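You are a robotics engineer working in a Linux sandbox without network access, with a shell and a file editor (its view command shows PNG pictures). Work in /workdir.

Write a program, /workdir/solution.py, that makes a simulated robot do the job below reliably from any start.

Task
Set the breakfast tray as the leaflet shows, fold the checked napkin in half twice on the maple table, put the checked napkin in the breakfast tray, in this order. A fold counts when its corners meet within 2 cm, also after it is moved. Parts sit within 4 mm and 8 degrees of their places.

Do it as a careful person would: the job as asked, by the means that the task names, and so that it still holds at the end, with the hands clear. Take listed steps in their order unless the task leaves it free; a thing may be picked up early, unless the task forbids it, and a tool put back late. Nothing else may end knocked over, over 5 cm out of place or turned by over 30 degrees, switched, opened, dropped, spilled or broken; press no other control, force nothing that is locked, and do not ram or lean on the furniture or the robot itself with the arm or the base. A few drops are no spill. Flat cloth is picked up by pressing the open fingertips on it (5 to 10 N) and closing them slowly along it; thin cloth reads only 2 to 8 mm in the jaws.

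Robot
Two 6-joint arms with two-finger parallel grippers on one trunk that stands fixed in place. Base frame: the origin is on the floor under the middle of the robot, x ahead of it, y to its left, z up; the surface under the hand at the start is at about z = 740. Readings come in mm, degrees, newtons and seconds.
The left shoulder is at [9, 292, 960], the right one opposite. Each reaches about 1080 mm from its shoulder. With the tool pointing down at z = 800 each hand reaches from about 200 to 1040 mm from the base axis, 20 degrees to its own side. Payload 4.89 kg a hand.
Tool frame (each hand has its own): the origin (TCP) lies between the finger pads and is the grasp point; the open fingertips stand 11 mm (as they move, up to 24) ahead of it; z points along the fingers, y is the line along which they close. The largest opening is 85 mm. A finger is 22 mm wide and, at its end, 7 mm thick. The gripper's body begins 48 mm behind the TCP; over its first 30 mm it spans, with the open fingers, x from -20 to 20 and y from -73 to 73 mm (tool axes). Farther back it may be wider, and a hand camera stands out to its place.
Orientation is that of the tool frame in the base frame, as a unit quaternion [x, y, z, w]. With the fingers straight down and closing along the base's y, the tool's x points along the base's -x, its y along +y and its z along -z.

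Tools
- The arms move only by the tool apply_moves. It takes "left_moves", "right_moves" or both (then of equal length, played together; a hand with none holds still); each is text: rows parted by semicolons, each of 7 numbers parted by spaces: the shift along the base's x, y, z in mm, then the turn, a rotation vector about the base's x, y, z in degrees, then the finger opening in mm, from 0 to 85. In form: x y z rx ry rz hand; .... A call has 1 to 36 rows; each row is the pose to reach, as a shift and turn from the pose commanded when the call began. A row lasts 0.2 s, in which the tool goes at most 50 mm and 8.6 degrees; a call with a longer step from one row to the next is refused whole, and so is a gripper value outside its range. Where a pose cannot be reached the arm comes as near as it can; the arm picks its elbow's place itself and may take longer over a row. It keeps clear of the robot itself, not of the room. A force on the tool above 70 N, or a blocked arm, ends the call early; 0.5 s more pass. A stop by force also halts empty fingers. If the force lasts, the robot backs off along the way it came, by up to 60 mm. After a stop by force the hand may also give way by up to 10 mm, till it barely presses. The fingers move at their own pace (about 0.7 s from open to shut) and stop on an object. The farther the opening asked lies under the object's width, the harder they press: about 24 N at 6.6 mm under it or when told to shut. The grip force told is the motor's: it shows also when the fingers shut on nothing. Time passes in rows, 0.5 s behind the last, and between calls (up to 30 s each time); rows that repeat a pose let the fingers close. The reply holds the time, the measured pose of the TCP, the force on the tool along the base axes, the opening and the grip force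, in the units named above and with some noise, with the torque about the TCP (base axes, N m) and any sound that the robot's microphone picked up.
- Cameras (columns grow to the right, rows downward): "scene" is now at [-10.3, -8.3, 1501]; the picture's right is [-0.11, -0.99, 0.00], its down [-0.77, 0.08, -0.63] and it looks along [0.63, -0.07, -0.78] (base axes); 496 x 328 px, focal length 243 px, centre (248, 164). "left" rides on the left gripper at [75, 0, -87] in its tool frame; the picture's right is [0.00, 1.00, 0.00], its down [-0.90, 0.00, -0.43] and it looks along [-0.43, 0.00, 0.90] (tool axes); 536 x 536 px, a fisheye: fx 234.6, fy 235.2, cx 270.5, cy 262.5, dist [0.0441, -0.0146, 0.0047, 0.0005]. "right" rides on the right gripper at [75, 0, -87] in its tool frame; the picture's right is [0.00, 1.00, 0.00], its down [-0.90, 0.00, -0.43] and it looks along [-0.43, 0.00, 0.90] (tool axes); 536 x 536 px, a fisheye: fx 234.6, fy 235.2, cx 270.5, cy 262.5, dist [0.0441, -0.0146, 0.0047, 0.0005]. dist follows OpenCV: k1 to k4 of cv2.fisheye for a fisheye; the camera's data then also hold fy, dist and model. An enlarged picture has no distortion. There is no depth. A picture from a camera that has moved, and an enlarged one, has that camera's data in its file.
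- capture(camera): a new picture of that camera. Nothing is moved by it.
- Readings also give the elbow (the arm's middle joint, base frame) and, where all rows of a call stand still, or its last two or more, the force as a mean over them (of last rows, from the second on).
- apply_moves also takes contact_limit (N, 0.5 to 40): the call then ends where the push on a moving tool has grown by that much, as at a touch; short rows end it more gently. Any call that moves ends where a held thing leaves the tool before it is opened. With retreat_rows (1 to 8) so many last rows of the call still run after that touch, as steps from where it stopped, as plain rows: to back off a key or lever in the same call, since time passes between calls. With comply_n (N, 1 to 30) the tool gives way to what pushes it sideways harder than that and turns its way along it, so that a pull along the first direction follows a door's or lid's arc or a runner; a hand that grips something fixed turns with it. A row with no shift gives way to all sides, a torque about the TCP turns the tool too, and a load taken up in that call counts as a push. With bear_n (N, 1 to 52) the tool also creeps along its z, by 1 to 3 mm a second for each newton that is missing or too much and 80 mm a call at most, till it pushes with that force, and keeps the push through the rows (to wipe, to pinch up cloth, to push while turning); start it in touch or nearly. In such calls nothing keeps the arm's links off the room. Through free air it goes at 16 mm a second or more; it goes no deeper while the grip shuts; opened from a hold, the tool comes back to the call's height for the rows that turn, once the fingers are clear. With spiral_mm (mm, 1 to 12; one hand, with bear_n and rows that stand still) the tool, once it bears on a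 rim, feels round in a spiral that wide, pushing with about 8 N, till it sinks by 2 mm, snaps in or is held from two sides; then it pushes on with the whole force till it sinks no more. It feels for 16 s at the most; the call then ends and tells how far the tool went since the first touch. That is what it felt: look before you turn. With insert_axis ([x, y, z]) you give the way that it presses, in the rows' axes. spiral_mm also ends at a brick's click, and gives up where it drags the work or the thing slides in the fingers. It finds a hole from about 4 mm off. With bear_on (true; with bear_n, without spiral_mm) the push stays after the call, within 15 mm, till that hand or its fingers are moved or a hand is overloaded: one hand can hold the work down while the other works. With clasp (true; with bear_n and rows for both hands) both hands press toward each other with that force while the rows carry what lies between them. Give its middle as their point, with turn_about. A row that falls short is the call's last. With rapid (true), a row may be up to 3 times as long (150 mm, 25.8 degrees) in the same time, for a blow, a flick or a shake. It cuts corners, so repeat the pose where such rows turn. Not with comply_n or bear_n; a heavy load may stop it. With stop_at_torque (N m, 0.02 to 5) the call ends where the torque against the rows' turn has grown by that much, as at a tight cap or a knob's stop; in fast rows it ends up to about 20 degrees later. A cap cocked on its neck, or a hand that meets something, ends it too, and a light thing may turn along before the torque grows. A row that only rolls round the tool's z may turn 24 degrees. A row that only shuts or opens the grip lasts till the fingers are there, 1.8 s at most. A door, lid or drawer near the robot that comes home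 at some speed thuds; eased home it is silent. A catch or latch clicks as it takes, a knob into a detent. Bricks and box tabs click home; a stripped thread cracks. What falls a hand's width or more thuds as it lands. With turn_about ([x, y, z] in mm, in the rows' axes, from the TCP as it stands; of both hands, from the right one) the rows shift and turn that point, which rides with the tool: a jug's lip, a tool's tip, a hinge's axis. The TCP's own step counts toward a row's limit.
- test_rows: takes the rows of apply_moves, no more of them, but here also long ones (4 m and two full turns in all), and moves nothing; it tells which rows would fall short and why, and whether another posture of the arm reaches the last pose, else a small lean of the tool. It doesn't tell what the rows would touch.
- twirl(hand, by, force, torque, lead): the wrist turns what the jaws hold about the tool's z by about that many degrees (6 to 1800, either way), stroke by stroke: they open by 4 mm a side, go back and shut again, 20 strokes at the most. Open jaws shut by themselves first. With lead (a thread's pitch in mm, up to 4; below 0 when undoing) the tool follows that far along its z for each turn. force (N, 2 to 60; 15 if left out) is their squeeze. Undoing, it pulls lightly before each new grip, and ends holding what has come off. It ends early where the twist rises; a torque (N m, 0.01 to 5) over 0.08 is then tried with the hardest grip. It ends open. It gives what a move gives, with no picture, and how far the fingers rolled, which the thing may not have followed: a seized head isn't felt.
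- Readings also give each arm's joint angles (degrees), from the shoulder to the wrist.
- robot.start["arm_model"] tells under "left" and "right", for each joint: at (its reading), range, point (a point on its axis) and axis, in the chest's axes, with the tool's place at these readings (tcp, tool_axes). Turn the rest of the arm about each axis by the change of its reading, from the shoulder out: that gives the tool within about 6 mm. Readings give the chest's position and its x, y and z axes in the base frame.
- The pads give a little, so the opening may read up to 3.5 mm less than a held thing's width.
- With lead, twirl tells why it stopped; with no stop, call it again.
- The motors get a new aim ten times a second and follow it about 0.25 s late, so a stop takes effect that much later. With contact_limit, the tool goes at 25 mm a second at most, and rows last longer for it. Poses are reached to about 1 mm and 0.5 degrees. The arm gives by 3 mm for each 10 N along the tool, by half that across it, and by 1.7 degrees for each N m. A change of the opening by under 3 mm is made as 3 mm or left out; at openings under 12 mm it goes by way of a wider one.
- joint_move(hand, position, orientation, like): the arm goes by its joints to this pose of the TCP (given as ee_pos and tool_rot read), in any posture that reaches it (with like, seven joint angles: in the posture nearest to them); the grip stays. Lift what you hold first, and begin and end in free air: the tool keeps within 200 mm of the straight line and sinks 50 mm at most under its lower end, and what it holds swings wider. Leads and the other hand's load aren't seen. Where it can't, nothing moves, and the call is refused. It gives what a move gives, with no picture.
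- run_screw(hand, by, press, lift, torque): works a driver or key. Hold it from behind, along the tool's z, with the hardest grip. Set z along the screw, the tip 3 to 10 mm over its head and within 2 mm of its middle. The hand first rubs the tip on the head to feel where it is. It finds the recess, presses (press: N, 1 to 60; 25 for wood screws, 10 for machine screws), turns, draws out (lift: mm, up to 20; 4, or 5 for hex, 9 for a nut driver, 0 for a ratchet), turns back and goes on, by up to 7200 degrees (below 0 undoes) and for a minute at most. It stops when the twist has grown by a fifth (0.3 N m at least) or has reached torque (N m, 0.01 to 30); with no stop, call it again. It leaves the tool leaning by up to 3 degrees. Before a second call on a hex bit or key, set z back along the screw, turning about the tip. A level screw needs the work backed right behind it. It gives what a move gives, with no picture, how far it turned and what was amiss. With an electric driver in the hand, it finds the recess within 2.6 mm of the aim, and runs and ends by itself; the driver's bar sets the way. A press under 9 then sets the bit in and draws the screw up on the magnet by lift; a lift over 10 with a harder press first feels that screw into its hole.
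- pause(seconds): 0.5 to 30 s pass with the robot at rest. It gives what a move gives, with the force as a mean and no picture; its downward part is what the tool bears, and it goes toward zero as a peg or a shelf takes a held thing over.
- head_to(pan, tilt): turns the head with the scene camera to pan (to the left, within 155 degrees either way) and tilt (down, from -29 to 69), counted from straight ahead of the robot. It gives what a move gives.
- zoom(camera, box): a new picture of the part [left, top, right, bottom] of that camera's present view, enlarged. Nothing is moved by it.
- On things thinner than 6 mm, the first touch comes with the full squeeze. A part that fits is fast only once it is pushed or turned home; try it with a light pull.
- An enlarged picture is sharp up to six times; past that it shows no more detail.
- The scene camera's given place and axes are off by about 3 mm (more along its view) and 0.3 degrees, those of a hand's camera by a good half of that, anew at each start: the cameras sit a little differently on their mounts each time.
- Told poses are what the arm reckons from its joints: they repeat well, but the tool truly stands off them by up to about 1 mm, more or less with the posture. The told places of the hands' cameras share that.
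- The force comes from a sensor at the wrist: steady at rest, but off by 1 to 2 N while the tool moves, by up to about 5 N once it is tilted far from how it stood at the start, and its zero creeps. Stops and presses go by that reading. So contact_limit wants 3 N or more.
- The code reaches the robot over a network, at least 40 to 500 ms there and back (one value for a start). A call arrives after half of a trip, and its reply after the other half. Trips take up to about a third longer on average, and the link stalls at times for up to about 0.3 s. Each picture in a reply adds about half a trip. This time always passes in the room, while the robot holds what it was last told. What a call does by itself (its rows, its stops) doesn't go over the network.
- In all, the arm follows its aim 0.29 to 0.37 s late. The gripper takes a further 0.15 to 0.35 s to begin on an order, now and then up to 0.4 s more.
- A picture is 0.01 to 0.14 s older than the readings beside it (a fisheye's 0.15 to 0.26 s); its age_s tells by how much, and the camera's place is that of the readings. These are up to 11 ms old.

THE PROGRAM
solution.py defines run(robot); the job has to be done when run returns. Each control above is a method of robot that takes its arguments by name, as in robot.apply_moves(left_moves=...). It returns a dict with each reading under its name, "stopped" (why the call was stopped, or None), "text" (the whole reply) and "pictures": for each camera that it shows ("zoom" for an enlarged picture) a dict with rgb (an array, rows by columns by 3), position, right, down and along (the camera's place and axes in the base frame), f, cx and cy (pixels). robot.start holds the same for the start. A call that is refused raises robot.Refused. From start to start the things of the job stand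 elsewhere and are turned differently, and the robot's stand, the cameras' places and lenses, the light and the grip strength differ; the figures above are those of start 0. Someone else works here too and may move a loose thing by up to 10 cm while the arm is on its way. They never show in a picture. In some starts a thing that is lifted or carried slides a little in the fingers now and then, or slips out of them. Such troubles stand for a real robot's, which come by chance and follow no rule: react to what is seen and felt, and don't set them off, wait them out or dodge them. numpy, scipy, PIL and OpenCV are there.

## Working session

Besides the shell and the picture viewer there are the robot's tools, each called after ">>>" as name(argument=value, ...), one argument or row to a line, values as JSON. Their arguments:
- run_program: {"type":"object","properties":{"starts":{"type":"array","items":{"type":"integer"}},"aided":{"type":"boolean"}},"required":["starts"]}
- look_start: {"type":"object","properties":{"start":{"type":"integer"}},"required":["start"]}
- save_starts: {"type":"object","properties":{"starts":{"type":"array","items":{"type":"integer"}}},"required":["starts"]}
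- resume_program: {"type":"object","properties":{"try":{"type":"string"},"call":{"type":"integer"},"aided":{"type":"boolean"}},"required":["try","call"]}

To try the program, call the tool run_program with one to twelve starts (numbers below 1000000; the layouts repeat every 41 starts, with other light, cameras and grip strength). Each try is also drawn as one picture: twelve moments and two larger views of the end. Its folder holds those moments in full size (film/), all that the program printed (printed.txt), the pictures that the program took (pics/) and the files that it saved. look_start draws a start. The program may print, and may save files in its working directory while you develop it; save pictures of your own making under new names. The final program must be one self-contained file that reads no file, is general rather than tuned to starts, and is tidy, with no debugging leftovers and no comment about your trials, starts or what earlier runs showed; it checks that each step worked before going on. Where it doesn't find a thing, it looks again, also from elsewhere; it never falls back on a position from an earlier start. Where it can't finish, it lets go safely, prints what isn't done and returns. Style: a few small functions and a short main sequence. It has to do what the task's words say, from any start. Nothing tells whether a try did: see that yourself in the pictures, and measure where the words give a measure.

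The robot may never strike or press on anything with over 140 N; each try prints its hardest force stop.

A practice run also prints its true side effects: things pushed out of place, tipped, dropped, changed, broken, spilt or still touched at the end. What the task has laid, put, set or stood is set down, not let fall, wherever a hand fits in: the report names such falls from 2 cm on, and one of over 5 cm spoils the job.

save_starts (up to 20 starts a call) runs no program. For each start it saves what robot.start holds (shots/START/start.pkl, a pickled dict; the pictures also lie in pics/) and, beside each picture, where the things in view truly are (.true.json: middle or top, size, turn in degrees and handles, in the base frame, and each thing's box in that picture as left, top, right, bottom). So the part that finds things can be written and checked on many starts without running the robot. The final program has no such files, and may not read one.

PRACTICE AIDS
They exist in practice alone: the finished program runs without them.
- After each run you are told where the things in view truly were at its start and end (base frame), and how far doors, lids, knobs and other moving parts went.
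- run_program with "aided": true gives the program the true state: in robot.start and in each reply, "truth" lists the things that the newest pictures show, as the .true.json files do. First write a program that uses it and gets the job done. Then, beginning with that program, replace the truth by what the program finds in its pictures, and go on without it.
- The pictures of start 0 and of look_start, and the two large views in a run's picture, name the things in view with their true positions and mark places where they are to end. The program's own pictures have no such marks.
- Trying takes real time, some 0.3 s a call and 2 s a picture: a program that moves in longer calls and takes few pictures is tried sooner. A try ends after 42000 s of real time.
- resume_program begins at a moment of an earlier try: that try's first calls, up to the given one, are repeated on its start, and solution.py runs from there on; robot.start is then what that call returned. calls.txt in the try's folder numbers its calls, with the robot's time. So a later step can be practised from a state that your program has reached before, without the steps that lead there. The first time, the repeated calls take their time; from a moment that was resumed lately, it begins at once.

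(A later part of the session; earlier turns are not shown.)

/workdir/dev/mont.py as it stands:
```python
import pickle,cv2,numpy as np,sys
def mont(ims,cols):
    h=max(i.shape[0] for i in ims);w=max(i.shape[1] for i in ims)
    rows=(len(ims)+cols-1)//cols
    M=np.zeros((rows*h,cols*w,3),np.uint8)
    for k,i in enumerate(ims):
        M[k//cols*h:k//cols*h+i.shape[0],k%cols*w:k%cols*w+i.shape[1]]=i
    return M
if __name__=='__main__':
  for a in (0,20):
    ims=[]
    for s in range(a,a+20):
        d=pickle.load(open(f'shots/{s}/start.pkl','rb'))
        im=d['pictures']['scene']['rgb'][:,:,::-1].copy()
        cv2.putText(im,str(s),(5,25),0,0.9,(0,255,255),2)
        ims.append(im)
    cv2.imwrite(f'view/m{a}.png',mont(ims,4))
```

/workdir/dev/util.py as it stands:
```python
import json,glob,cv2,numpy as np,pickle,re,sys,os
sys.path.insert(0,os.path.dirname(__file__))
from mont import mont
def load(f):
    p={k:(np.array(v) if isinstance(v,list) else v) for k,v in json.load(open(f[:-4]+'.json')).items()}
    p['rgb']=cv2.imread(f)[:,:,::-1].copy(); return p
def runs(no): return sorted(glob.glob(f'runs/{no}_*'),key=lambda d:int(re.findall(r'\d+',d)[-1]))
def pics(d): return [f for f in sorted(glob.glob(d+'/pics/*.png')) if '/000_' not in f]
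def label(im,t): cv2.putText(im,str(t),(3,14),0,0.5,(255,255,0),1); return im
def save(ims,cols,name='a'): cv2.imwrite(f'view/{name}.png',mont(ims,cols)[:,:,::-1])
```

>>> run_program(
  starts=[0,1,4,9,15,6,13,17,7,3,11,20],
  aided=true,
)

```text
start 0: the program ran to its end; ended at 207 s after 101 calls; force stops 0; side effects: none; picture: runs/007_start0/film.png
truly, at the start (base frame, mm): breakfast tray middle [704.0, -436.0, 751.0], turned -14.0 degrees; egg cup middle [717.0, 141.0, 766.0], turned -87.0 degrees; boiled egg middle [826.0, 148.0, 772.0], turned -87.0 degrees; egg cup middle [720.0, 61.0, 766.0], turned -87.0 degrees; boiled egg middle [830.0, 68.0, 772.0], turned -87.0 degrees; small salt shaker middle [635.0, 58.0, 772.0], turned -87.0 degrees; small pepper shaker middle [632.0, 137.0, 772.0], turned -87.0 degrees; checked napkin middle [800.0, -199.0, 763.0], its own corners [[850.0, -143.0, 749.0], [838.0, -255.0, 741.0], [856.0, -261.0, 741.0], [728.0, -199.0, 741.0]], 20% lying open; maple table top [722.0, -90.0, 740.0], turned -90.0 degrees; breakfast tray top [694.0, -474.0, 745.0], turned -14.0 degrees; grey side tray middle [737.0, 142.0, 749.0], turned -87.0 degrees
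truly, at the end (base frame, mm): breakfast tray middle [704.0, -436.0, 751.0], turned -14.0 degrees; egg cup middle [724.0, 145.0, 766.0], turned -86.0 degrees; boiled egg middle [834.0, 155.0, 772.0], turned -85.0 degrees; egg cup middle [730.0, 65.0, 766.0], turned -86.0 degrees; boiled egg middle [840.0, 76.0, 772.0], turned -85.0 degrees; small salt shaker middle [645.0, 59.0, 772.0], turned -86.0 degrees; small pepper shaker middle [639.0, 139.0, 772.0], turned -86.0 degrees; checked napkin middle [477.0, -159.0, 749.0], its own corners [[573.0, -101.0, 750.0], [463.0, -314.0, 770.0], [333.0, -120.0, 751.0], [544.0, 12.0, 742.0]], 54% lying open; maple table top [722.0, -90.0, 740.0], turned -90.0 degrees; breakfast tray top [694.0, -474.0, 745.0], turned -14.0 degrees; teal t-shirt middle [705.0, 450.0, 777.0], its own corners (two of the hem, then the upper outer ends) [[623.0, 440.0, 746.0], [693.0, 454.0, 745.0], [752.0, 352.0, 745.0], [647.0, 524.0, 745.0]], the middle of its top edge [794.0, 424.0, 746.0], 20% lying open; small white wash tub middle [707.0, 435.0, 782.0], turned -90.0 degrees
variant 0 3

 0 call 5 t 1.9 open 0.2  pinch [4.4] [1]
 1 call 19 t 31.7 open 0.43  pinch [2.0, 3.6] [1, 1] span 154
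 2 call 35 t 64.1 open 0.32  pinch [5.2] [1]
 3 call 49 t 94.4 open 0.44  pinch [2.0, 2.0] [1, 1] span 165
 4 call 65 t 127.9 open 0.63  pinch [4.8, 2.0] [1, 1] span 113
 5 call 81 t 164.4 open 0.47  pinch [0.0] [0]
 6 call 92 t 184.3 open 0.48  pinch [3.6] [2]

start 1: the program ran to its end; ended at 244 s after 110 calls; force stops 0; side effects: none; picture: runs/007_start1/film.png
truly, at the start (base frame, mm): breakfast tray middle [684.0, -299.0, 751.0], turned -56.0 degrees; egg cup middle [718.0, 228.0, 766.0], turned -88.0 degrees; boiled egg middle [828.0, 234.0, 772.0], turned -88.0 degrees; egg cup middle [722.0, 148.0, 766.0], turned -88.0 degrees; boiled egg middle [832.0, 154.0, 772.0], turned -88.0 degrees; small salt shaker middle [637.0, 144.0, 772.0], turned -88.0 degrees; small pepper shaker middle [633.0, 224.0, 772.0], turned -88.0 degrees; checked napkin middle [735.0, -46.0, 763.0], its own corners [[808.0, 9.0, 760.0], [773.0, -103.0, 742.0], [769.0, -98.0, 754.0], [650.0, 22.0, 741.0]], 22% lying open; maple table top [722.0, 10.0, 740.0], turned -90.0 degrees; breakfast tray top [652.0, -321.0, 745.0], turned -56.0 degrees; grey side tray middle [738.0, 228.0, 749.0], turned -88.0 degrees; teal t-shirt middle [706.0, 549.0, 777.0], its own corners (two of the hem, then the upper outer ends) [[623.0, 540.0, 746.0], [693.0, 554.0, 745.0], [752.0, 452.0, 745.0], [647.0, 624.0, 745.0]], the middle of its top edge [794.0, 524.0, 746.0], 20% lying open; small white wash tub middle [707.0, 535.0, 782.0], turned -90.0 degrees
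truly, at the end (base frame, mm): breakfast tray middle [684.0, -299.0, 751.0], turned -56.0 degrees; egg cup middle [729.0, 232.0, 766.0], turned -85.0 degrees; boiled egg middle [839.0, 242.0, 772.0], turned -85.0 degrees; egg cup middle [736.0, 152.0, 766.0], turned -85.0 degrees; boiled egg middle [846.0, 163.0, 772.0], turned -84.0 degrees; small salt shaker middle [651.0, 145.0, 772.0], turned -85.0 degrees; small pepper shaker middle [645.0, 225.0, 772.0], turned -85.0 degrees; checked napkin middle [466.0, -7.0, 743.0], its own corners [[521.0, 141.0, 742.0], [517.0, -149.0, 742.0], [344.0, -158.0, 741.0], [338.0, 137.0, 741.0]], 77% lying open; maple table top [722.0, 10.0, 740.0], turned -90.0 degrees; breakfast tray top [652.0, -321.0, 745.0], turned -56.0 degrees; grey side tray middle [750.0, 233.0, 749.0], turned -85.0 degrees; small white wash tub middle [707.0, 535.0, 782.0], turned -90.0 degrees; teal t-shirt middle [706.0, 549.0, 777.0], its own corners (two of the hem, then the upper outer ends) [[623.0, 540.0, 746.0], [693.0, 554.0, 745.0], [752.0, 452.0, 745.0], [647.0, 624.0, 745.0]], the middle of its top edge [794.0, 524.0, 746.0], 20% lying open
variant 0 2

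 0 call 5 t 1.8 open 0.22  pinch [2.3] [1]
 1 call 19 t 28.2 open 0.52  pinch [2.1, 2.1] [1, 1] span 161
 2 call 35 t 56.1 open 0.7  pinch [2.1, 2.1] [1, 1] span 252
 3 call 51 t 92.7 open 0.75  pinch [2.1, 2.1] [0, 1] span 171
 4 call 67 t 128.7 open 0.76  pinch [2.1, 1.6] [1, 1] span 218
 5 call 83 t 161.7 open 0.77  pinch [2.1, 2.1] [0, 1] span 261
 6 call 99 t 205.3 open 0.79  pinch [2.1, 1.6] [0, 1] span 235

start 4: the program ran to its end; ended at 208 s after 95 calls; force stops 0; side effects: none; picture: runs/007_start4/film.png
truly, at the start (base frame, mm): breakfast tray middle [866.0, -555.0, 751.0], turned 88.0 degrees; egg cup middle [718.0, 153.0, 766.0], turned -91.0 degrees; boiled egg middle [828.0, 153.0, 772.0], turned -91.0 degrees; egg cup middle [717.0, 73.0, 766.0], turned -91.0 degrees; boiled egg middle [827.0, 73.0, 772.0], turned -91.0 degrees; small salt shaker middle [632.0, 74.0, 772.0], turned -91.0 degrees; small pepper shaker middle [633.0, 154.0, 772.0], turned -91.0 degrees; checked napkin middle [811.0, -218.0, 762.0], its own corners [[839.0, -160.0, 744.0], [849.0, -270.0, 741.0], [836.0, -302.0, 765.0], [739.0, -212.0, 744.0]], 21% lying open; maple table top [722.0, -90.0, 740.0], turned -90.0 degrees; breakfast tray top [905.0, -556.0, 745.0], turned 88.0 degrees; teal t-shirt middle [706.0, 449.0, 777.0], its own corners (two of the hem, then the upper outer ends) [[623.0, 440.0, 746.0], [693.0, 454.0, 745.0], [752.0, 352.0, 745.0], [647.0, 524.0, 745.0]], the middle of its top edge [794.0, 424.0, 746.0], 20% lying open; small white wash tub middle [707.0, 435.0, 782.0], turned -90.0 degrees
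truly, at the end (base frame, mm): breakfast tray middle [866.0, -555.0, 751.0], turned 88.0 degrees; egg cup middle [718.0, 153.0, 766.0], turned -91.0 degrees; boiled egg middle [828.0, 153.0, 772.0], turned -91.0 degrees; egg cup middle [717.0, 73.0, 766.0], turned -91.0 degrees; boiled egg middle [827.0, 73.0, 772.0], turned -91.0 degrees; small salt shaker middle [632.0, 74.0, 772.0], turned -91.0 degrees; small pepper shaker middle [633.0, 154.0, 772.0], turned -91.0 degrees; checked napkin middle [446.0, -136.0, 747.0], its own corners [[369.0, 35.0, 747.0], [586.0, -118.0, 742.0], [457.0, -308.0, 740.0], [399.0, -41.0, 742.0]], 46% lying open; maple table top [722.0, -90.0, 740.0], turned -90.0 degrees; breakfast tray top [905.0, -556.0, 745.0], turned 88.0 degrees; teal t-shirt middle [706.0, 449.0, 777.0], its own corners (two of the hem, then the upper outer ends) [[623.0, 440.0, 746.0], [693.0, 454.0, 745.0], [752.0, 352.0, 745.0], [647.0, 524.0, 745.0]], the middle of its top edge [794.0, 424.0, 746.0], 20% lying open; small white wash tub middle [707.0, 435.0, 782.0], turned -90.0 degrees
variant 0 1

 0 call 5 t 1.8 open 0.21  pinch [8.4] [1]
 1 call 19 t 35.2 open 0.35  pinch [0.0, 2.0] [1, 0] span None
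 2 call 31 t 55.7 open 0.35  pinch [0.0] [1]
 3 call 42 t 73.1 open 0.35  pinch [5.2, 2.0] [1, 1] span 122
 4 call 58 t 110.4 open 0.33  pinch [1.6] [1]
 5 call 72 t 139.5 open 0.33  pinch [6.0] [1]
 6 call 86 t 172.2 open 0.36  pinch [8.4] [1]

start 9: the program ran to its end; ended at 269 s after 105 calls; force stops 0; side effects: none; picture: runs/007_start9/film.png
truly, at the start (base frame, mm): breakfast tray middle [733.0, -459.0, 751.0], turned -94.0 degrees; egg cup middle [718.0, 161.0, 766.0], turned -90.0 degrees; boiled egg middle [828.0, 163.0, 772.0], turned -90.0 degrees; egg cup middle [719.0, 81.0, 766.0], turned -90.0 degrees; boiled egg middle [829.0, 83.0, 772.0], turned -90.0 degrees; small salt shaker middle [634.0, 81.0, 772.0], turned -90.0 degrees; small pepper shaker middle [633.0, 161.0, 772.0], turned -90.0 degrees; checked napkin middle [753.0, -158.0, 761.0], its own corners [[817.0, -106.0, 741.0], [792.0, -219.0, 741.0], [754.0, -272.0, 751.0], [666.0, -86.0, 741.0]], 29% lying open; maple table top [722.0, -90.0, 740.0], turned -90.0 degrees; breakfast tray top [694.0, -456.0, 745.0], turned -94.0 degrees; grey side tray middle [738.0, 161.0, 749.0], turned -90.0 degrees; small white wash tub middle [707.0, 435.0, 782.0], turned -90.0 degrees; teal t-shirt middle [705.0, 450.0, 777.0], its own corners (two of the hem, then the upper outer ends) [[623.0, 440.0, 746.0], [693.0, 454.0, 745.0], [752.0, 352.0, 745.0], [647.0, 524.0, 745.0]], the middle of its top edge [794.0, 424.0, 746.0], 20% lying open
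truly, at the end (base frame, mm): breakfast tray middle [733.0, -459.0, 751.0], turned -94.0 degrees; egg cup middle [723.0, 165.0, 766.0], turned -90.0 degrees; boiled egg middle [833.0, 166.0, 772.0], turned -90.0 degrees; egg cup middle [723.0, 85.0, 766.0], turned -90.0 degrees; boiled egg middle [833.0, 86.0, 772.0], turned -90.0 degrees; small salt shaker middle [638.0, 85.0, 772.0], turned -90.0 degrees; small pepper shaker middle [638.0, 165.0, 772.0], turned -90.0 degrees; checked napkin middle [439.0, -85.0, 741.0], its own corners [[575.0, -236.0, 741.0], [561.0, 30.0, 741.0], [316.0, 69.0, 750.0], [311.0, -217.0, 714.0]], 90% lying open; maple table top [722.0, -90.0, 740.0], turned -90.0 degrees; breakfast tray top [694.0, -456.0, 745.0], turned -94.0 degrees
variant 0 0

 0 call 5 t 2.0 open 0.29  pinch [2.0] [1]
 1 call 19 t 37.8 open 0.4  pinch [2.0, 6.4] [1, 1] span 201
 2 call 35 t 82.5 open 0.49  pinch [2.3, 1.7] [0, 1] span 115
 3 call 51 t 120.1 open 0.51  pinch [3.2] [1]
 4 call 66 t 157.8 open 0.45  pinch [3.5, 2.0] [1, 0] span 141
 5 call 82 t 200.1 open 0.8  pinch [1.7, 4.3] [1, 1] span 164
 6 call 98 t 239.3 open 0.91  pinch [2.0, 0.0] [0, 0] span None

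start 15: the program ran to its end; ended at 211 s after 100 calls; force stops 0; side effects: none; picture: runs/007_start15/film.png
truly, at the start (base frame, mm): breakfast tray middle [759.0, -534.0, 751.0], turned -34.0 degrees; egg cup middle [768.0, 39.0, 766.0], turned -88.0 degrees; boiled egg middle [877.0, 45.0, 772.0], turned -88.0 degrees; egg cup middle [771.0, -41.0, 766.0], turned -88.0 degrees; boiled egg middle [881.0, -35.0, 772.0], turned -88.0 degrees; small salt shaker middle [686.0, -45.0, 772.0], turned -88.0 degrees; small pepper shaker middle [683.0, 35.0, 772.0], turned -88.0 degrees; checked napkin middle [830.0, -308.0, 762.0], its own corners [[921.0, -252.0, 741.0], [868.0, -363.0, 741.0], [870.0, -361.0, 742.0], [715.0, -220.0, 749.0]], 26% lying open; maple table top [772.0, -190.0, 740.0], turned -90.0 degrees; breakfast tray top [738.0, -567.0, 745.0], turned -34.0 degrees; grey side tray middle [788.0, 40.0, 749.0], turned -88.0 degrees; teal t-shirt middle [755.0, 350.0, 777.0], its own corners (two of the hem, then the upper outer ends) [[673.0, 340.0, 746.0], [743.0, 354.0, 745.0], [802.0, 252.0, 745.0], [697.0, 424.0, 745.0]], the middle of its top edge [844.0, 324.0, 746.0], 20% lying open; small white wash tub middle [757.0, 335.0, 782.0], turned -90.0 degrees
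truly, at the end (base frame, mm): breakfast tray middle [759.0, -534.0, 751.0], turned -34.0 degrees; egg cup middle [768.0, 39.0, 766.0], turned -88.0 degrees; boiled egg middle [877.0, 45.0, 772.0], turned -88.0 degrees; egg cup middle [771.0, -41.0, 766.0], turned -88.0 degrees; boiled egg middle [881.0, -35.0, 772.0], turned -88.0 degrees; small salt shaker middle [686.0, -45.0, 772.0], turned -88.0 degrees; small pepper shaker middle [683.0, 35.0, 772.0], turned -88.0 degrees; checked napkin middle [480.0, -119.0, 749.0], its own corners [[475.0, -268.0, 741.0], [513.0, -157.0, 748.0], [515.0, 75.0, 741.0], [399.0, -168.0, 751.0]], 41% lying open; maple table top [772.0, -190.0, 740.0], turned -90.0 degrees; breakfast tray top [738.0, -567.0, 745.0], turned -34.0 degrees; grey side tray middle [788.0, 40.0, 749.0], turned -88.0 degrees; small white wash tub middle [757.0, 335.0, 782.0], turned -90.0 degrees; teal t-shirt middle [755.0, 350.0, 777.0], its own corners (two of the hem, then the upper outer ends) [[673.0, 340.0, 746.0], [743.0, 354.0, 745.0], [802.0, 252.0, 745.0], [697.0, 424.0, 745.0]], the middle of its top edge [844.0, 324.0, 746.0], 20% lying open
variant 1 0

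 0 call 5 t 2.1 open 0.26  pinch [2.3] [1]
 1 call 19 t 31.8 open 0.54  pinch [1.7, 3.5] [1, 1] span 135
 2 call 35 t 71.5 open 0.67  pinch [1.7] [1]
 3 call 49 t 99.6 open 0.48  pinch [1.7] [1]
 4 call 63 t 125.9 open 0.45  pinch [1.7] [1]
 5 call 77 t 153.7 open 0.41  pinch [1.7] [1]
 6 call 91 t 180.8 open 0.43  pinch [1.7] [1]

start 6: the program ran to its end; ended at 205 s after 98 calls; force stops 0; side effects: none; picture: runs/007_start6/film.png
truly, at the start (base frame, mm): breakfast tray middle [862.0, -451.0, 751.0], turned 80.0 degrees; egg cup middle [734.0, 235.0, 766.0], turned -91.0 degrees; boiled egg middle [844.0, 235.0, 772.0], turned -91.0 degrees; egg cup middle [733.0, 155.0, 766.0], turned -91.0 degrees; boiled egg middle [843.0, 155.0, 772.0], turned -91.0 degrees; small salt shaker middle [648.0, 156.0, 772.0], turned -91.0 degrees; small pepper shaker middle [649.0, 236.0, 772.0], turned -91.0 degrees; checked napkin middle [700.0, -134.0, 762.0], its own corners [[771.0, -73.0, 741.0], [723.0, -185.0, 741.0], [722.0, -200.0, 765.0], [624.0, -43.0, 741.0]], 24% lying open; maple table top [722.0, 10.0, 740.0], turned -90.0 degrees; breakfast tray top [900.0, -458.0, 745.0], turned 80.0 degrees; grey side tray middle [754.0, 235.0, 749.0], turned -91.0 degrees
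truly, at the end (base frame, mm): breakfast tray middle [862.0, -451.0, 751.0], turned 80.0 degrees; egg cup middle [734.0, 235.0, 766.0], turned -91.0 degrees; boiled egg middle [844.0, 235.0, 772.0], turned -91.0 degrees; egg cup middle [733.0, 155.0, 766.0], turned -91.0 degrees; boiled egg middle [843.0, 155.0, 772.0], turned -91.0 degrees; small salt shaker middle [648.0, 156.0, 772.0], turned -91.0 degrees; small pepper shaker middle [649.0, 236.0, 772.0], turned -91.0 degrees; checked napkin middle [470.0, -25.0, 750.0], its own corners [[456.0, -46.0, 743.0], [462.0, -218.0, 741.0], [350.0, 44.0, 745.0], [509.0, 149.0, 741.0]], 56% lying open; maple table top [722.0, 10.0, 740.0], turned -90.0 degrees; breakfast tray top [900.0, -458.0, 745.0], turned 80.0 degrees; teal t-shirt middle [706.0, 549.0, 777.0], its own corners (two of the hem, then the upper outer ends) [[623.0, 540.0, 746.0], [693.0, 554.0, 745.0], [752.0, 452.0, 745.0], [647.0, 624.0, 745.0]], the middle of its top edge [794.0, 524.0, 746.0], 20% lying open; small white wash tub middle [707.0, 535.0, 782.0], turned -90.0 degrees
variant 1 1

 0 call 5 t 2.0 open 0.24  pinch [2.2] [1]
 1 call 19 t 29.2 open 0.43  pinch [0.0, 1.5] [0, 1] span None
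 2 call 31 t 51.5 open 0.44  pinch [0.0, 1.9] [1, 1] span None
 3 call 43 t 79.8 open 0.44  pinch [1.9] [1]
 4 call 57 t 108.3 open 0.51  pinch [1.5, 1.9] [1, 1] span 149
 5 call 73 t 138.5 open 0.42  pinch [1.5, 1.9] [1, 1] span 131
 6 call 89 t 172.7 open 0.77  pinch [1.9] [1]

start 13: the program ran to its end; ended at 201 s after 96 calls; force stops 0; side effects: none; picture: runs/007_start13/film.png
truly, at the start (base frame, mm): breakfast tray middle [687.0, -573.0, 751.0], turned -94.0 degrees; egg cup middle [769.0, 100.0, 766.0], turned -92.0 degrees; boiled egg middle [879.0, 97.0, 772.0], turned -92.0 degrees; egg cup middle [766.0, 20.0, 766.0], turned -92.0 degrees; boiled egg middle [876.0, 17.0, 772.0], turned -92.0 degrees; small salt shaker middle [681.0, 23.0, 772.0], turned -92.0 degrees; small pepper shaker middle [684.0, 103.0, 772.0], turned -92.0 degrees; checked napkin middle [835.0, -255.0, 762.0], its own corners [[903.0, -227.0, 754.0], [853.0, -318.0, 741.0], [863.0, -338.0, 741.0], [762.0, -228.0, 741.0]], 21% lying open; maple table top [772.0, -140.0, 740.0], turned -90.0 degrees; breakfast tray top [648.0, -570.0, 745.0], turned -94.0 degrees; grey side tray middle [789.0, 99.0, 749.0], turned -92.0 degrees
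truly, at the end (base frame, mm): breakfast tray middle [687.0, -573.0, 751.0], turned -94.0 degrees; egg cup middle [769.0, 100.0, 766.0], turned -92.0 degrees; boiled egg middle [879.0, 97.0, 772.0], turned -92.0 degrees; egg cup middle [766.0, 20.0, 766.0], turned -92.0 degrees; boiled egg middle [876.0, 17.0, 772.0], turned -92.0 degrees; small salt shaker middle [681.0, 23.0, 772.0], turned -92.0 degrees; small pepper shaker middle [684.0, 103.0, 772.0], turned -92.0 degrees; checked napkin middle [475.0, -153.0, 739.0], its own corners [[575.0, -165.0, 744.0], [361.0, -298.0, 705.0], [361.0, -17.0, 699.0], [608.0, -42.0, 740.0]], 73% lying open; maple table top [772.0, -140.0, 740.0], turned -90.0 degrees; breakfast tray top [648.0, -570.0, 745.0], turned -94.0 degrees
variant 1 2

 0 call 5 t 2.2 open 0.21  pinch [1.9] [1]
 1 call 19 t 31.8 open 0.53  pinch [1.5, 0.0] [1, 1] span None
 2 call 31 t 51.5 open 0.53  pinch [1.9, 5.2] [1, 2] span 122
 3 call 47 t 91.2 open 0.61  pinch [1.9] [1]
 4 call 61 t 123.2 open 0.54  pinch [1.5, 1.9] [2, 0] span 131
 5 call 77 t 162.4 open 0.83  pinch [0.0, 0.0] [1, 1] span None
 6 call 89 t 183.3 open 0.81  pinch [1.5, 0.0] [1, 0] span None

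start 17: the program ran to its end; ended at 174 s after 90 calls; force stops 0; side effects: none; picture: runs/007_start17/film.png
truly, at the start (base frame, mm): breakfast tray middle [723.0, -439.0, 751.0], turned 28.0 degrees; egg cup middle [722.0, 137.0, 766.0], turned -86.0 degrees; boiled egg middle [832.0, 146.0, 772.0], turned -86.0 degrees; egg cup middle [727.0, 57.0, 766.0], turned -86.0 degrees; boiled egg middle [837.0, 66.0, 772.0], turned -86.0 degrees; small salt shaker middle [643.0, 52.0, 772.0], turned -86.0 degrees; small pepper shaker middle [637.0, 132.0, 772.0], turned -86.0 degrees; checked napkin middle [799.0, -161.0, 762.0], its own corners [[863.0, -111.0, 742.0], [819.0, -224.0, 741.0], [838.0, -225.0, 741.0], [715.0, -90.0, 741.0]], 21% lying open; maple table top [722.0, -90.0, 740.0], turned -90.0 degrees; breakfast tray top [741.0, -474.0, 745.0], turned 28.0 degrees; grey side tray middle [742.0, 138.0, 749.0], turned -86.0 degrees
truly, at the end (base frame, mm): breakfast tray middle [723.0, -439.0, 751.0], turned 28.0 degrees; egg cup middle [724.0, 138.0, 766.0], turned -86.0 degrees; boiled egg middle [834.0, 147.0, 772.0], turned -86.0 degrees; egg cup middle [730.0, 58.0, 766.0], turned -86.0 degrees; boiled egg middle [839.0, 67.0, 772.0], turned -86.0 degrees; small salt shaker middle [645.0, 52.0, 772.0], turned -86.0 degrees; small pepper shaker middle [639.0, 132.0, 772.0], turned -86.0 degrees; checked napkin middle [437.0, -88.0, 743.0], its own corners [[315.0, -239.0, 741.0], [496.0, -212.0, 745.0], [483.0, 59.0, 767.0], [295.0, 25.0, 720.0]], 76% lying open; maple table top [722.0, -90.0, 740.0], turned -90.0 degrees; breakfast tray top [741.0, -474.0, 745.0], turned 28.0 degrees
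variant 1 3

 0 call 5 t 1.8 open 0.21  pinch [2.4] [1]
 1 call 19 t 29.4 open 0.65  pinch [1.6, 0.0] [1, 1] span None
 2 call 31 t 52.1 open 0.64  pinch [1.6, 1.6] [0, 0] span 248
 3 call 47 t 87.2 open 0.79  pinch [0.0, 0.0] [1, 0] span None
 4 call 59 t 108.1 open 0.79  pinch [1.6, 0.0] [1, 1] span None
 5 call 71 t 128.5 open 0.78  pinch [1.6, 0.0] [1, 1] span None
 6 call 83 t 149.9 open 0.76  pinch [1.6, 0.0] [1, 1] span None

start 7: the program ran to its end; ended at 191 s after 97 calls; force stops 0; side effects: none; picture: runs/007_start7/film.png
truly, at the start (base frame, mm): breakfast tray middle [754.0, -591.0, 751.0], turned 154.0 degrees; egg cup middle [776.0, 46.0, 766.0], turned -89.0 degrees; boiled egg middle [886.0, 49.0, 772.0], turned -89.0 degrees; egg cup middle [777.0, -34.0, 766.0], turned -89.0 degrees; boiled egg middle [887.0, -31.0, 772.0], turned -89.0 degrees; small salt shaker middle [692.0, -36.0, 772.0], turned -89.0 degrees; small pepper shaker middle [691.0, 44.0, 772.0], turned -89.0 degrees; checked napkin middle [824.0, -295.0, 760.0], its own corners [[894.0, -246.0, 743.0], [868.0, -348.0, 741.0], [878.0, -366.0, 741.0], [705.0, -284.0, 741.0]], 25% lying open; maple table top [772.0, -190.0, 740.0], turned -90.0 degrees; breakfast tray top [771.0, -555.0, 745.0], turned 154.0 degrees; grey side tray middle [796.0, 46.0, 749.0], turned -89.0 degrees; teal t-shirt middle [755.0, 350.0, 777.0], its own corners (two of the hem, then the upper outer ends) [[673.0, 340.0, 746.0], [743.0, 354.0, 745.0], [802.0, 252.0, 745.0], [697.0, 424.0, 745.0]], the middle of its top edge [844.0, 324.0, 746.0], 20% lying open; small white wash tub middle [757.0, 335.0, 782.0], turned -90.0 degrees
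truly, at the end (base frame, mm): breakfast tray middle [754.0, -591.0, 751.0], turned 154.0 degrees; egg cup middle [776.0, 46.0, 766.0], turned -89.0 degrees; boiled egg middle [886.0, 49.0, 772.0], turned -89.0 degrees; egg cup middle [777.0, -34.0, 766.0], turned -89.0 degrees; boiled egg middle [887.0, -31.0, 772.0], turned -89.0 degrees; small salt shaker middle [692.0, -36.0, 772.0], turned -89.0 degrees; small pepper shaker middle [691.0, 44.0, 772.0], turned -89.0 degrees; checked napkin middle [493.0, -43.0, 753.0], its own corners [[490.0, 19.0, 745.0], [481.0, -91.0, 763.0], [587.0, -47.0, 760.0], [591.0, -41.0, 744.0]], 30% lying open; maple table top [772.0, -190.0, 740.0], turned -90.0 degrees; breakfast tray top [771.0, -555.0, 745.0], turned 154.0 degrees; grey side tray middle [796.0, 46.0, 749.0], turned -89.0 degrees; small white wash tub middle [757.0, 335.0, 782.0], turned -90.0 degrees; teal t-shirt middle [755.0, 350.0, 777.0], its own corners (two of the hem, then the upper outer ends) [[673.0, 340.0, 746.0], [743.0, 354.0, 745.0], [802.0, 252.0, 745.0], [697.0, 424.0, 745.0]], the middle of its top edge [844.0, 324.0, 746.0], 20% lying open
variant 2 0

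 0 call 5 t 2.1 open 0.25  pinch [7.3] [1]
 1 call 19 t 28.1 open 0.49  pinch [2.1] [1]
 2 call 33 t 53.2 open 0.6  pinch [2.1] [1]
 3 call 47 t 84.2 open 0.5  pinch [2.1, 5.7] [1, 1] span 114
 4 call 63 t 118.9 open 0.35  pinch [0.0] [1]
 5 call 74 t 135.1 open 0.35  pinch [2.9] [1]
 6 call 88 t 167.0 open 0.31  pinch [2.3] [0]

start 3: the program ran to its end; ended at 286 s after 106 calls; force stops 0; side effects: none; picture: runs/007_start3/film.png
truly, at the start (base frame, mm): breakfast tray middle [852.0, -486.0, 751.0], turned -94.0 degrees; egg cup middle [714.0, 206.0, 766.0], turned -87.0 degrees; boiled egg middle [824.0, 214.0, 772.0], turned -87.0 degrees; egg cup middle [719.0, 126.0, 766.0], turned -87.0 degrees; boiled egg middle [829.0, 134.0, 772.0], turned -87.0 degrees; small salt shaker middle [634.0, 121.0, 772.0], turned -87.0 degrees; small pepper shaker middle [629.0, 201.0, 772.0], turned -87.0 degrees; checked napkin middle [672.0, -176.0, 761.0], its own corners [[764.0, -171.0, 743.0], [698.0, -241.0, 741.0], [706.0, -264.0, 748.0], [556.0, -110.0, 741.0]], 25% lying open; maple table top [722.0, -40.0, 740.0], turned -90.0 degrees; breakfast tray top [813.0, -483.0, 745.0], turned -94.0 degrees; grey side tray middle [734.0, 207.0, 749.0], turned -87.0 degrees
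truly, at the end (base frame, mm): breakfast tray middle [852.0, -486.0, 751.0], turned -94.0 degrees; egg cup middle [725.0, 211.0, 766.0], turned -84.0 degrees; boiled egg middle [834.0, 223.0, 772.0], turned -83.0 degrees; egg cup middle [732.0, 131.0, 766.0], turned -84.0 degrees; boiled egg middle [842.0, 144.0, 772.0], turned -83.0 degrees; small salt shaker middle [648.0, 123.0, 772.0], turned -84.0 degrees; small pepper shaker middle [640.0, 202.0, 772.0], turned -84.0 degrees; checked napkin middle [467.0, -42.0, 743.0], its own corners [[336.0, -191.0, 741.0], [523.0, -186.0, 744.0], [524.0, 105.0, 742.0], [347.0, 88.0, 752.0]], 78% lying open; maple table top [722.0, -40.0, 740.0], turned -90.0 degrees; breakfast tray top [813.0, -483.0, 745.0], turned -94.0 degrees; grey side tray middle [745.0, 213.0, 749.0], turned -84.0 degrees; small white wash tub middle [707.0, 485.0, 782.0], turned -90.0 degrees; teal t-shirt middle [706.0, 499.0, 777.0], its own corners (two of the hem, then the upper outer ends) [[623.0, 490.0, 746.0], [693.0, 504.0, 745.0], [752.0, 402.0, 745.0], [647.0, 574.0, 745.0]], the middle of its top edge [794.0, 474.0, 746.0], 20% lying open
variant 2 1

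 0 call 5 t 2.2 open 0.25  pinch [8.1] [1]
 1 call 19 t 34.4 open 0.51  pinch [4.4, 1.9] [1, 0] span 188
 2 call 35 t 75.0 open 0.92  pinch [0.0, 1.9] [0, 0] span None
 3 call 47 t 98.2 open 0.93  pinch [1.9, 1.9] [0, 1] span 247
 4 call 63 t 136.4 open 0.87  pinch [1.9, 1.9] [1, 0] span 259
 5 call 79 t 188.3 open 0.77  pinch [1.9, 1.9] [1, 0] span 239
 6 call 95 t 233.6 open 0.77  pinch [1.9, 1.9] [1, 1] span 262

start 11: the program ran to its end; ended at 231 s after 106 calls; force stops 0; side effects: none; picture: runs/007_start11/film.png
truly, at the start (base frame, mm): breakfast tray middle [806.0, -638.0, 751.0], turned 89.0 degrees; egg cup middle [764.0, 35.0, 766.0], turned -92.0 degrees; boiled egg middle [874.0, 32.0, 772.0], turned -92.0 degrees; egg cup middle [761.0, -45.0, 766.0], turned -92.0 degrees; boiled egg middle [871.0, -48.0, 772.0], turned -92.0 degrees; small salt shaker middle [676.0, -42.0, 772.0], turned -92.0 degrees; small pepper shaker middle [679.0, 38.0, 772.0], turned -92.0 degrees; checked napkin middle [797.0, -260.0, 762.0], its own corners [[848.0, -210.0, 741.0], [825.0, -326.0, 743.0], [836.0, -344.0, 741.0], [732.0, -249.0, 741.0]], 22% lying open; maple table top [772.0, -190.0, 740.0], turned -90.0 degrees; breakfast tray top [845.0, -638.0, 745.0], turned 89.0 degrees; grey side tray middle [784.0, 34.0, 749.0], turned -92.0 degrees
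truly, at the end (base frame, mm): breakfast tray middle [806.0, -638.0, 751.0], turned 89.0 degrees; egg cup middle [780.0, 43.0, 766.0], turned -88.0 degrees; boiled egg middle [890.0, 49.0, 772.0], turned -86.0 degrees; egg cup middle [783.0, -37.0, 766.0], turned -88.0 degrees; boiled egg middle [894.0, -32.0, 772.0], turned -86.0 degrees; small salt shaker middle [698.0, -39.0, 772.0], turned -88.0 degrees; small pepper shaker middle [695.0, 41.0, 772.0], turned -88.0 degrees; checked napkin middle [510.0, -193.0, 743.0], its own corners [[369.0, -337.0, 747.0], [368.0, -52.0, 744.0], [635.0, -44.0, 741.0], [624.0, -313.0, 741.0]], 91% lying open; maple table top [772.0, -190.0, 740.0], turned -90.0 degrees; breakfast tray top [845.0, -638.0, 745.0], turned 89.0 degrees; grey side tray middle [800.0, 44.0, 749.0], turned -88.0 degrees
variant 2 2

 0 call 5 t 2.2 open 0.22  pinch [2.0] [1]
 1 call 19 t 29.5 open 0.48  pinch [3.5, 2.0] [1, 1] span 133
 2 call 35 t 65.8 open 0.66  pinch [4.4, 2.0] [0, 1] span 143
 3 call 51 t 101.9 open 0.65  pinch [2.0] [1]
 4 call 65 t 129.4 open 0.5  pinch [2.0, 5.5] [1, 1] span 166
 5 call 81 t 164.7 open 0.84  pinch [2.0] [0]
 6 call 95 t 192.0 open 0.69  pinch [2.9, 2.0] [1, 1] span 175

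start 20: the program ran to its end; ended at 223 s after 106 calls; force stops 0; side effects: none; picture: runs/007_start20/film.png
truly, at the start (base frame, mm): breakfast tray middle [710.0, -597.0, 751.0], turned -74.0 degrees; egg cup middle [787.0, 80.0, 766.0], turned -90.0 degrees; boiled egg middle [897.0, 81.0, 772.0], turned -90.0 degrees; egg cup middle [787.0, 0.0, 766.0], turned -90.0 degrees; boiled egg middle [897.0, 1.0, 772.0], turned -90.0 degrees; small salt shaker middle [702.0, 0.0, 772.0], turned -90.0 degrees; small pepper shaker middle [702.0, 80.0, 772.0], turned -90.0 degrees; checked napkin middle [789.0, -221.0, 759.0], its own corners [[846.0, -169.0, 769.0], [819.0, -269.0, 741.0], [825.0, -319.0, 741.0], [702.0, -149.0, 741.0]], 26% lying open; maple table top [772.0, -140.0, 740.0], turned -90.0 degrees; breakfast tray top [673.0, -608.0, 745.0], turned -74.0 degrees; grey side tray middle [807.0, 80.0, 749.0], turned -90.0 degrees
truly, at the end (base frame, mm): breakfast tray middle [710.0, -597.0, 751.0], turned -74.0 degrees; egg cup middle [787.0, 80.0, 766.0], turned -90.0 degrees; boiled egg middle [897.0, 81.0, 772.0], turned -90.0 degrees; egg cup middle [787.0, 0.0, 766.0], turned -90.0 degrees; boiled egg middle [897.0, 1.0, 772.0], turned -90.0 degrees; small salt shaker middle [702.0, 0.0, 772.0], turned -90.0 degrees; small pepper shaker middle [702.0, 80.0, 772.0], turned -90.0 degrees; checked napkin middle [567.0, -178.0, 748.0], its own corners [[613.0, -17.0, 768.0], [506.0, -203.0, 751.0], [508.0, -306.0, 741.0], [502.0, -161.0, 745.0]], 36% lying open; maple table top [772.0, -140.0, 740.0], turned -90.0 degrees; breakfast tray top [673.0, -608.0, 745.0], turned -74.0 degrees; grey side tray middle [807.0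, 80.0, 749.0], turned -90.0 degrees
variant 2 3

 0 call 5 t 2.0 open 0.26  pinch [1.9] [1]
 1 call 19 t 29.3 open 0.4  pinch [1.9] [1]
 2 call 33 t 59.4 open 0.42  pinch [5.2, 1.9] [1, 0] span 124
 3 call 49 t 101.5 open 0.69  pinch [3.3, 1.9] [1, 1] span 115
 4 call 65 t 135.9 open 0.59  pinch [1.5, 4.8] [1, 1] span 115
 5 call 81 t 171.2 open 0.62  pinch [1.9] [1]
 6 call 95 t 196.7 open 0.49  pinch [1.9, 1.9] [2, 1] span 158
```

```bash
cd /workdir; cat > dev/views.py <<'E'
import sys; sys.path.insert(0,'dev')
from util import *
# usage: views.py RUNNO size cols [starts...]  : the v*.png of each start in rows
no,S,cols=sys.argv[1],int(sys.argv[2]),int(sys.argv[3]); only=sys.argv[4:]; ims=[]
for d in runs(no):
    s=d.split('start')[1]
    if only and s not in only: continue
    row=[label(cv2.resize(cv2.imread(f)[:,:,::-1],(S,S),interpolation=cv2.INTER_AREA),'     '+s) for f in sorted(glob.glob(d+'/v*.png'))]
    ims+=row+[np.zeros((S,S,3),np.uint8)]*(-len(row)%cols)
save(ims,cols)
E
python dev/views.py 007 280 7 0 1 3 4 6 7
```

```text
(no output)
```

View /workdir/view/a.png

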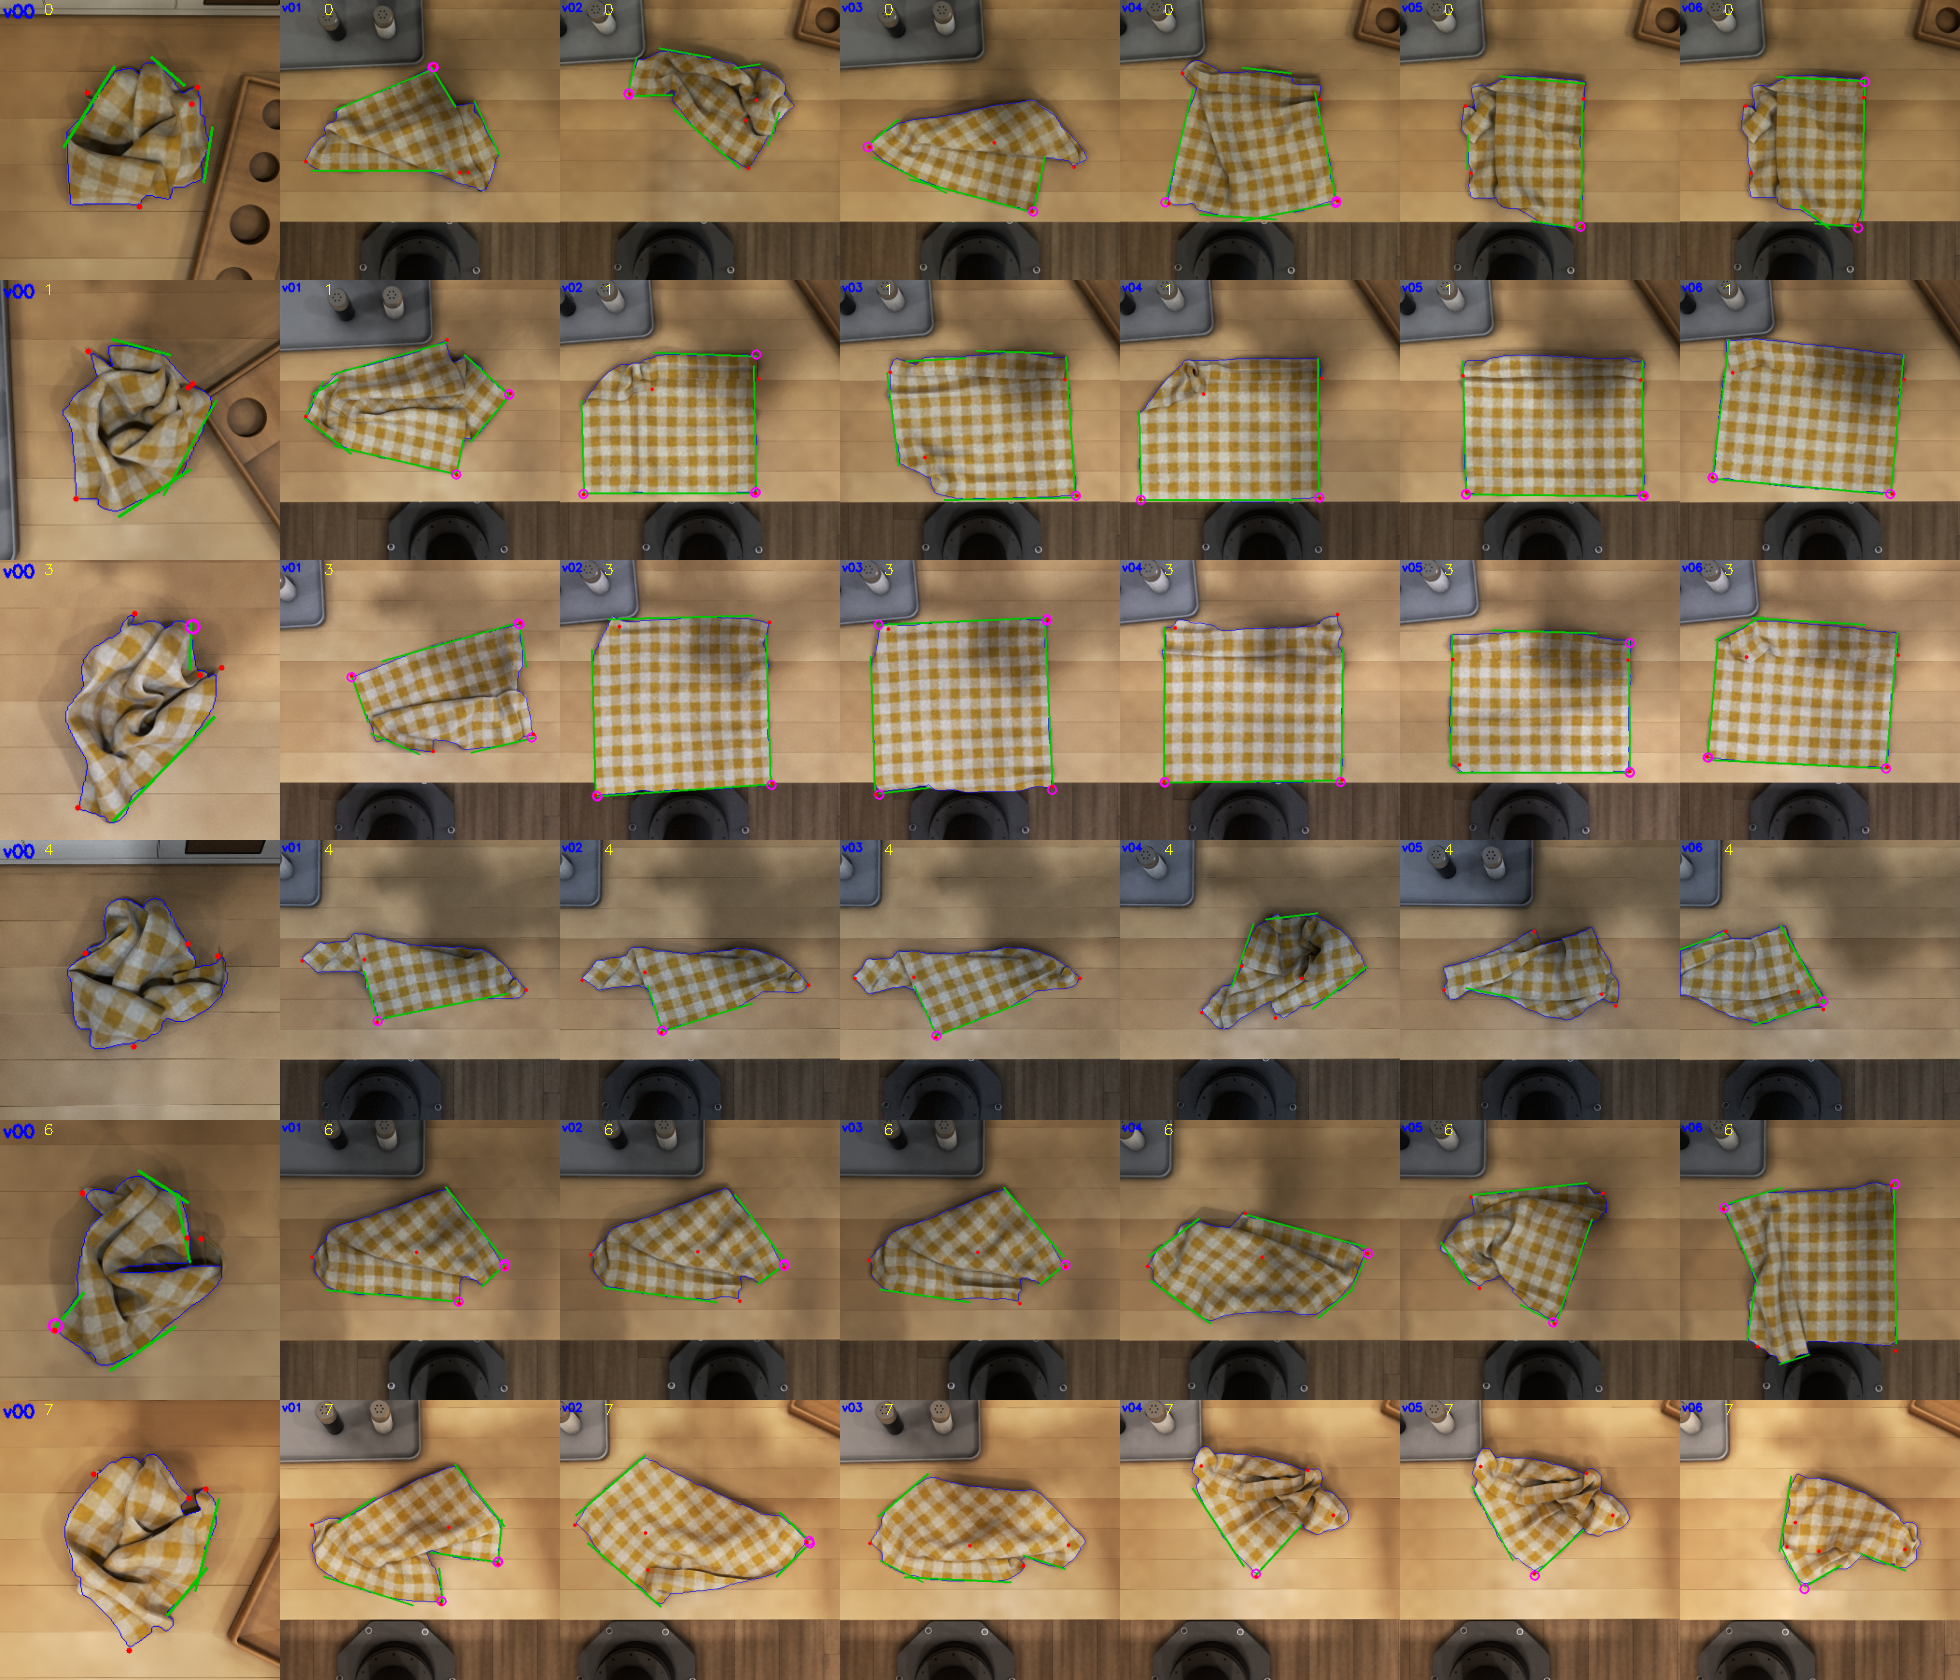

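```bash
cd /workdir; python dev/views.py 007 280 7 9 11 13 15 17 20; sed -n 1,52p runs/007_start1/calls.txt | cut -c1-130; python - <<'E'
import sys; sys.path.insert(0,'dev')
from util import *
for d in runs('007'):
    L=[l for l in pickle.load(open(d+'/log.pkl','rb')) if l['tag']=='look']
    C=np.array([l['N']['own_corners'] for l in L]); S=np.linalg.norm(C-np.roll(C,-1,1),axis=2)
    print(d, S.max(0).round(), [ (l['N']['lies_open'],s.round().tolist()) for l,s in zip(L,S) if l['N']['lies_open']>0.85])
E
```

```text
1 1.8 s apply_moves
2 1.9 s zoom
3 2.2 s zoom
4 2.4 s zoom
5 2.7 s zoom
6 5.1 s apply_moves
7 6.1 s apply_moves
8 8.3 s apply_moves
9 13.2 s apply_moves
10 13.4 s zoom
11 20.3 s apply_moves
12 21.5 s apply_moves
13 25.1 s apply_moves
14 26.4 s apply_moves
15 28.2 s apply_moves
16 28.4 s zoom
17 28.6 s zoom
18 28.9 s zoom
19 29.1 s zoom
20 32.4 s apply_moves
21 33.5 s apply_moves
22 35.0 s apply_moves
23 38.6 s apply_moves
24 38.8 s zoom
25 42.0 s apply_moves
26 46.0 s apply_moves
27 47.8 s apply_moves
28 49.2 s apply_moves
29 53.0 s apply_moves
30 54.1 s apply_moves
31 56.1 s apply_moves
32 56.3 s zoom
33 56.5 s zoom
34 56.8 s zoom
35 57.1 s zoom
36 60.0 s apply_moves
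37 61.2 s apply_moves
38 62.7 s apply_moves
39 70.4 s apply_moves
40 70.6 s zoom
41 73.9 s apply_moves
42 77.8 s apply_moves
43 79.6 s apply_moves
44 81.0 s apply_moves
45 89.2 s apply_moves
46 90.6 s apply_moves
47 92.7 s apply_moves
48 92.9 s zoom
49 93.1 s zoom
50 93.4 s zoom
51 93.6 s zoom
52 96.5 s apply_moves
runs/007_start0 [277. 210. 287. 263.] []
runs/007_start1 [296. 197. 293. 264.] []
runs/007_start3 [274. 296. 280. 290.] [(0.92, [265.0, 291.0, 280.0, 247.0]), (0.93, [274.0, 290.0, 274.0, 262.0]), (0.87, [272.0, 292.0, 254.0, 268.0])]
runs/007_start4 [271. 273. 256. 180.] []
runs/007_start6 [280. 273. 258. 234.] []
runs/007_start7 [265. 265. 255. 225.] []
runs/007_start9 [266. 254. 293. 267.] [(0.91, [266.0, 247.0, 293.0, 267.0])]
runs/007_start11 [253. 278. 263. 261.] []
runs/007_start13 [276. 293. 268. 220.] []
runs/007_start15 [272. 249. 238. 250.] []
runs/007_start17 [185. 290. 222. 292.] []
runs/007_start20 [273. 272. 249. 280.] []
```

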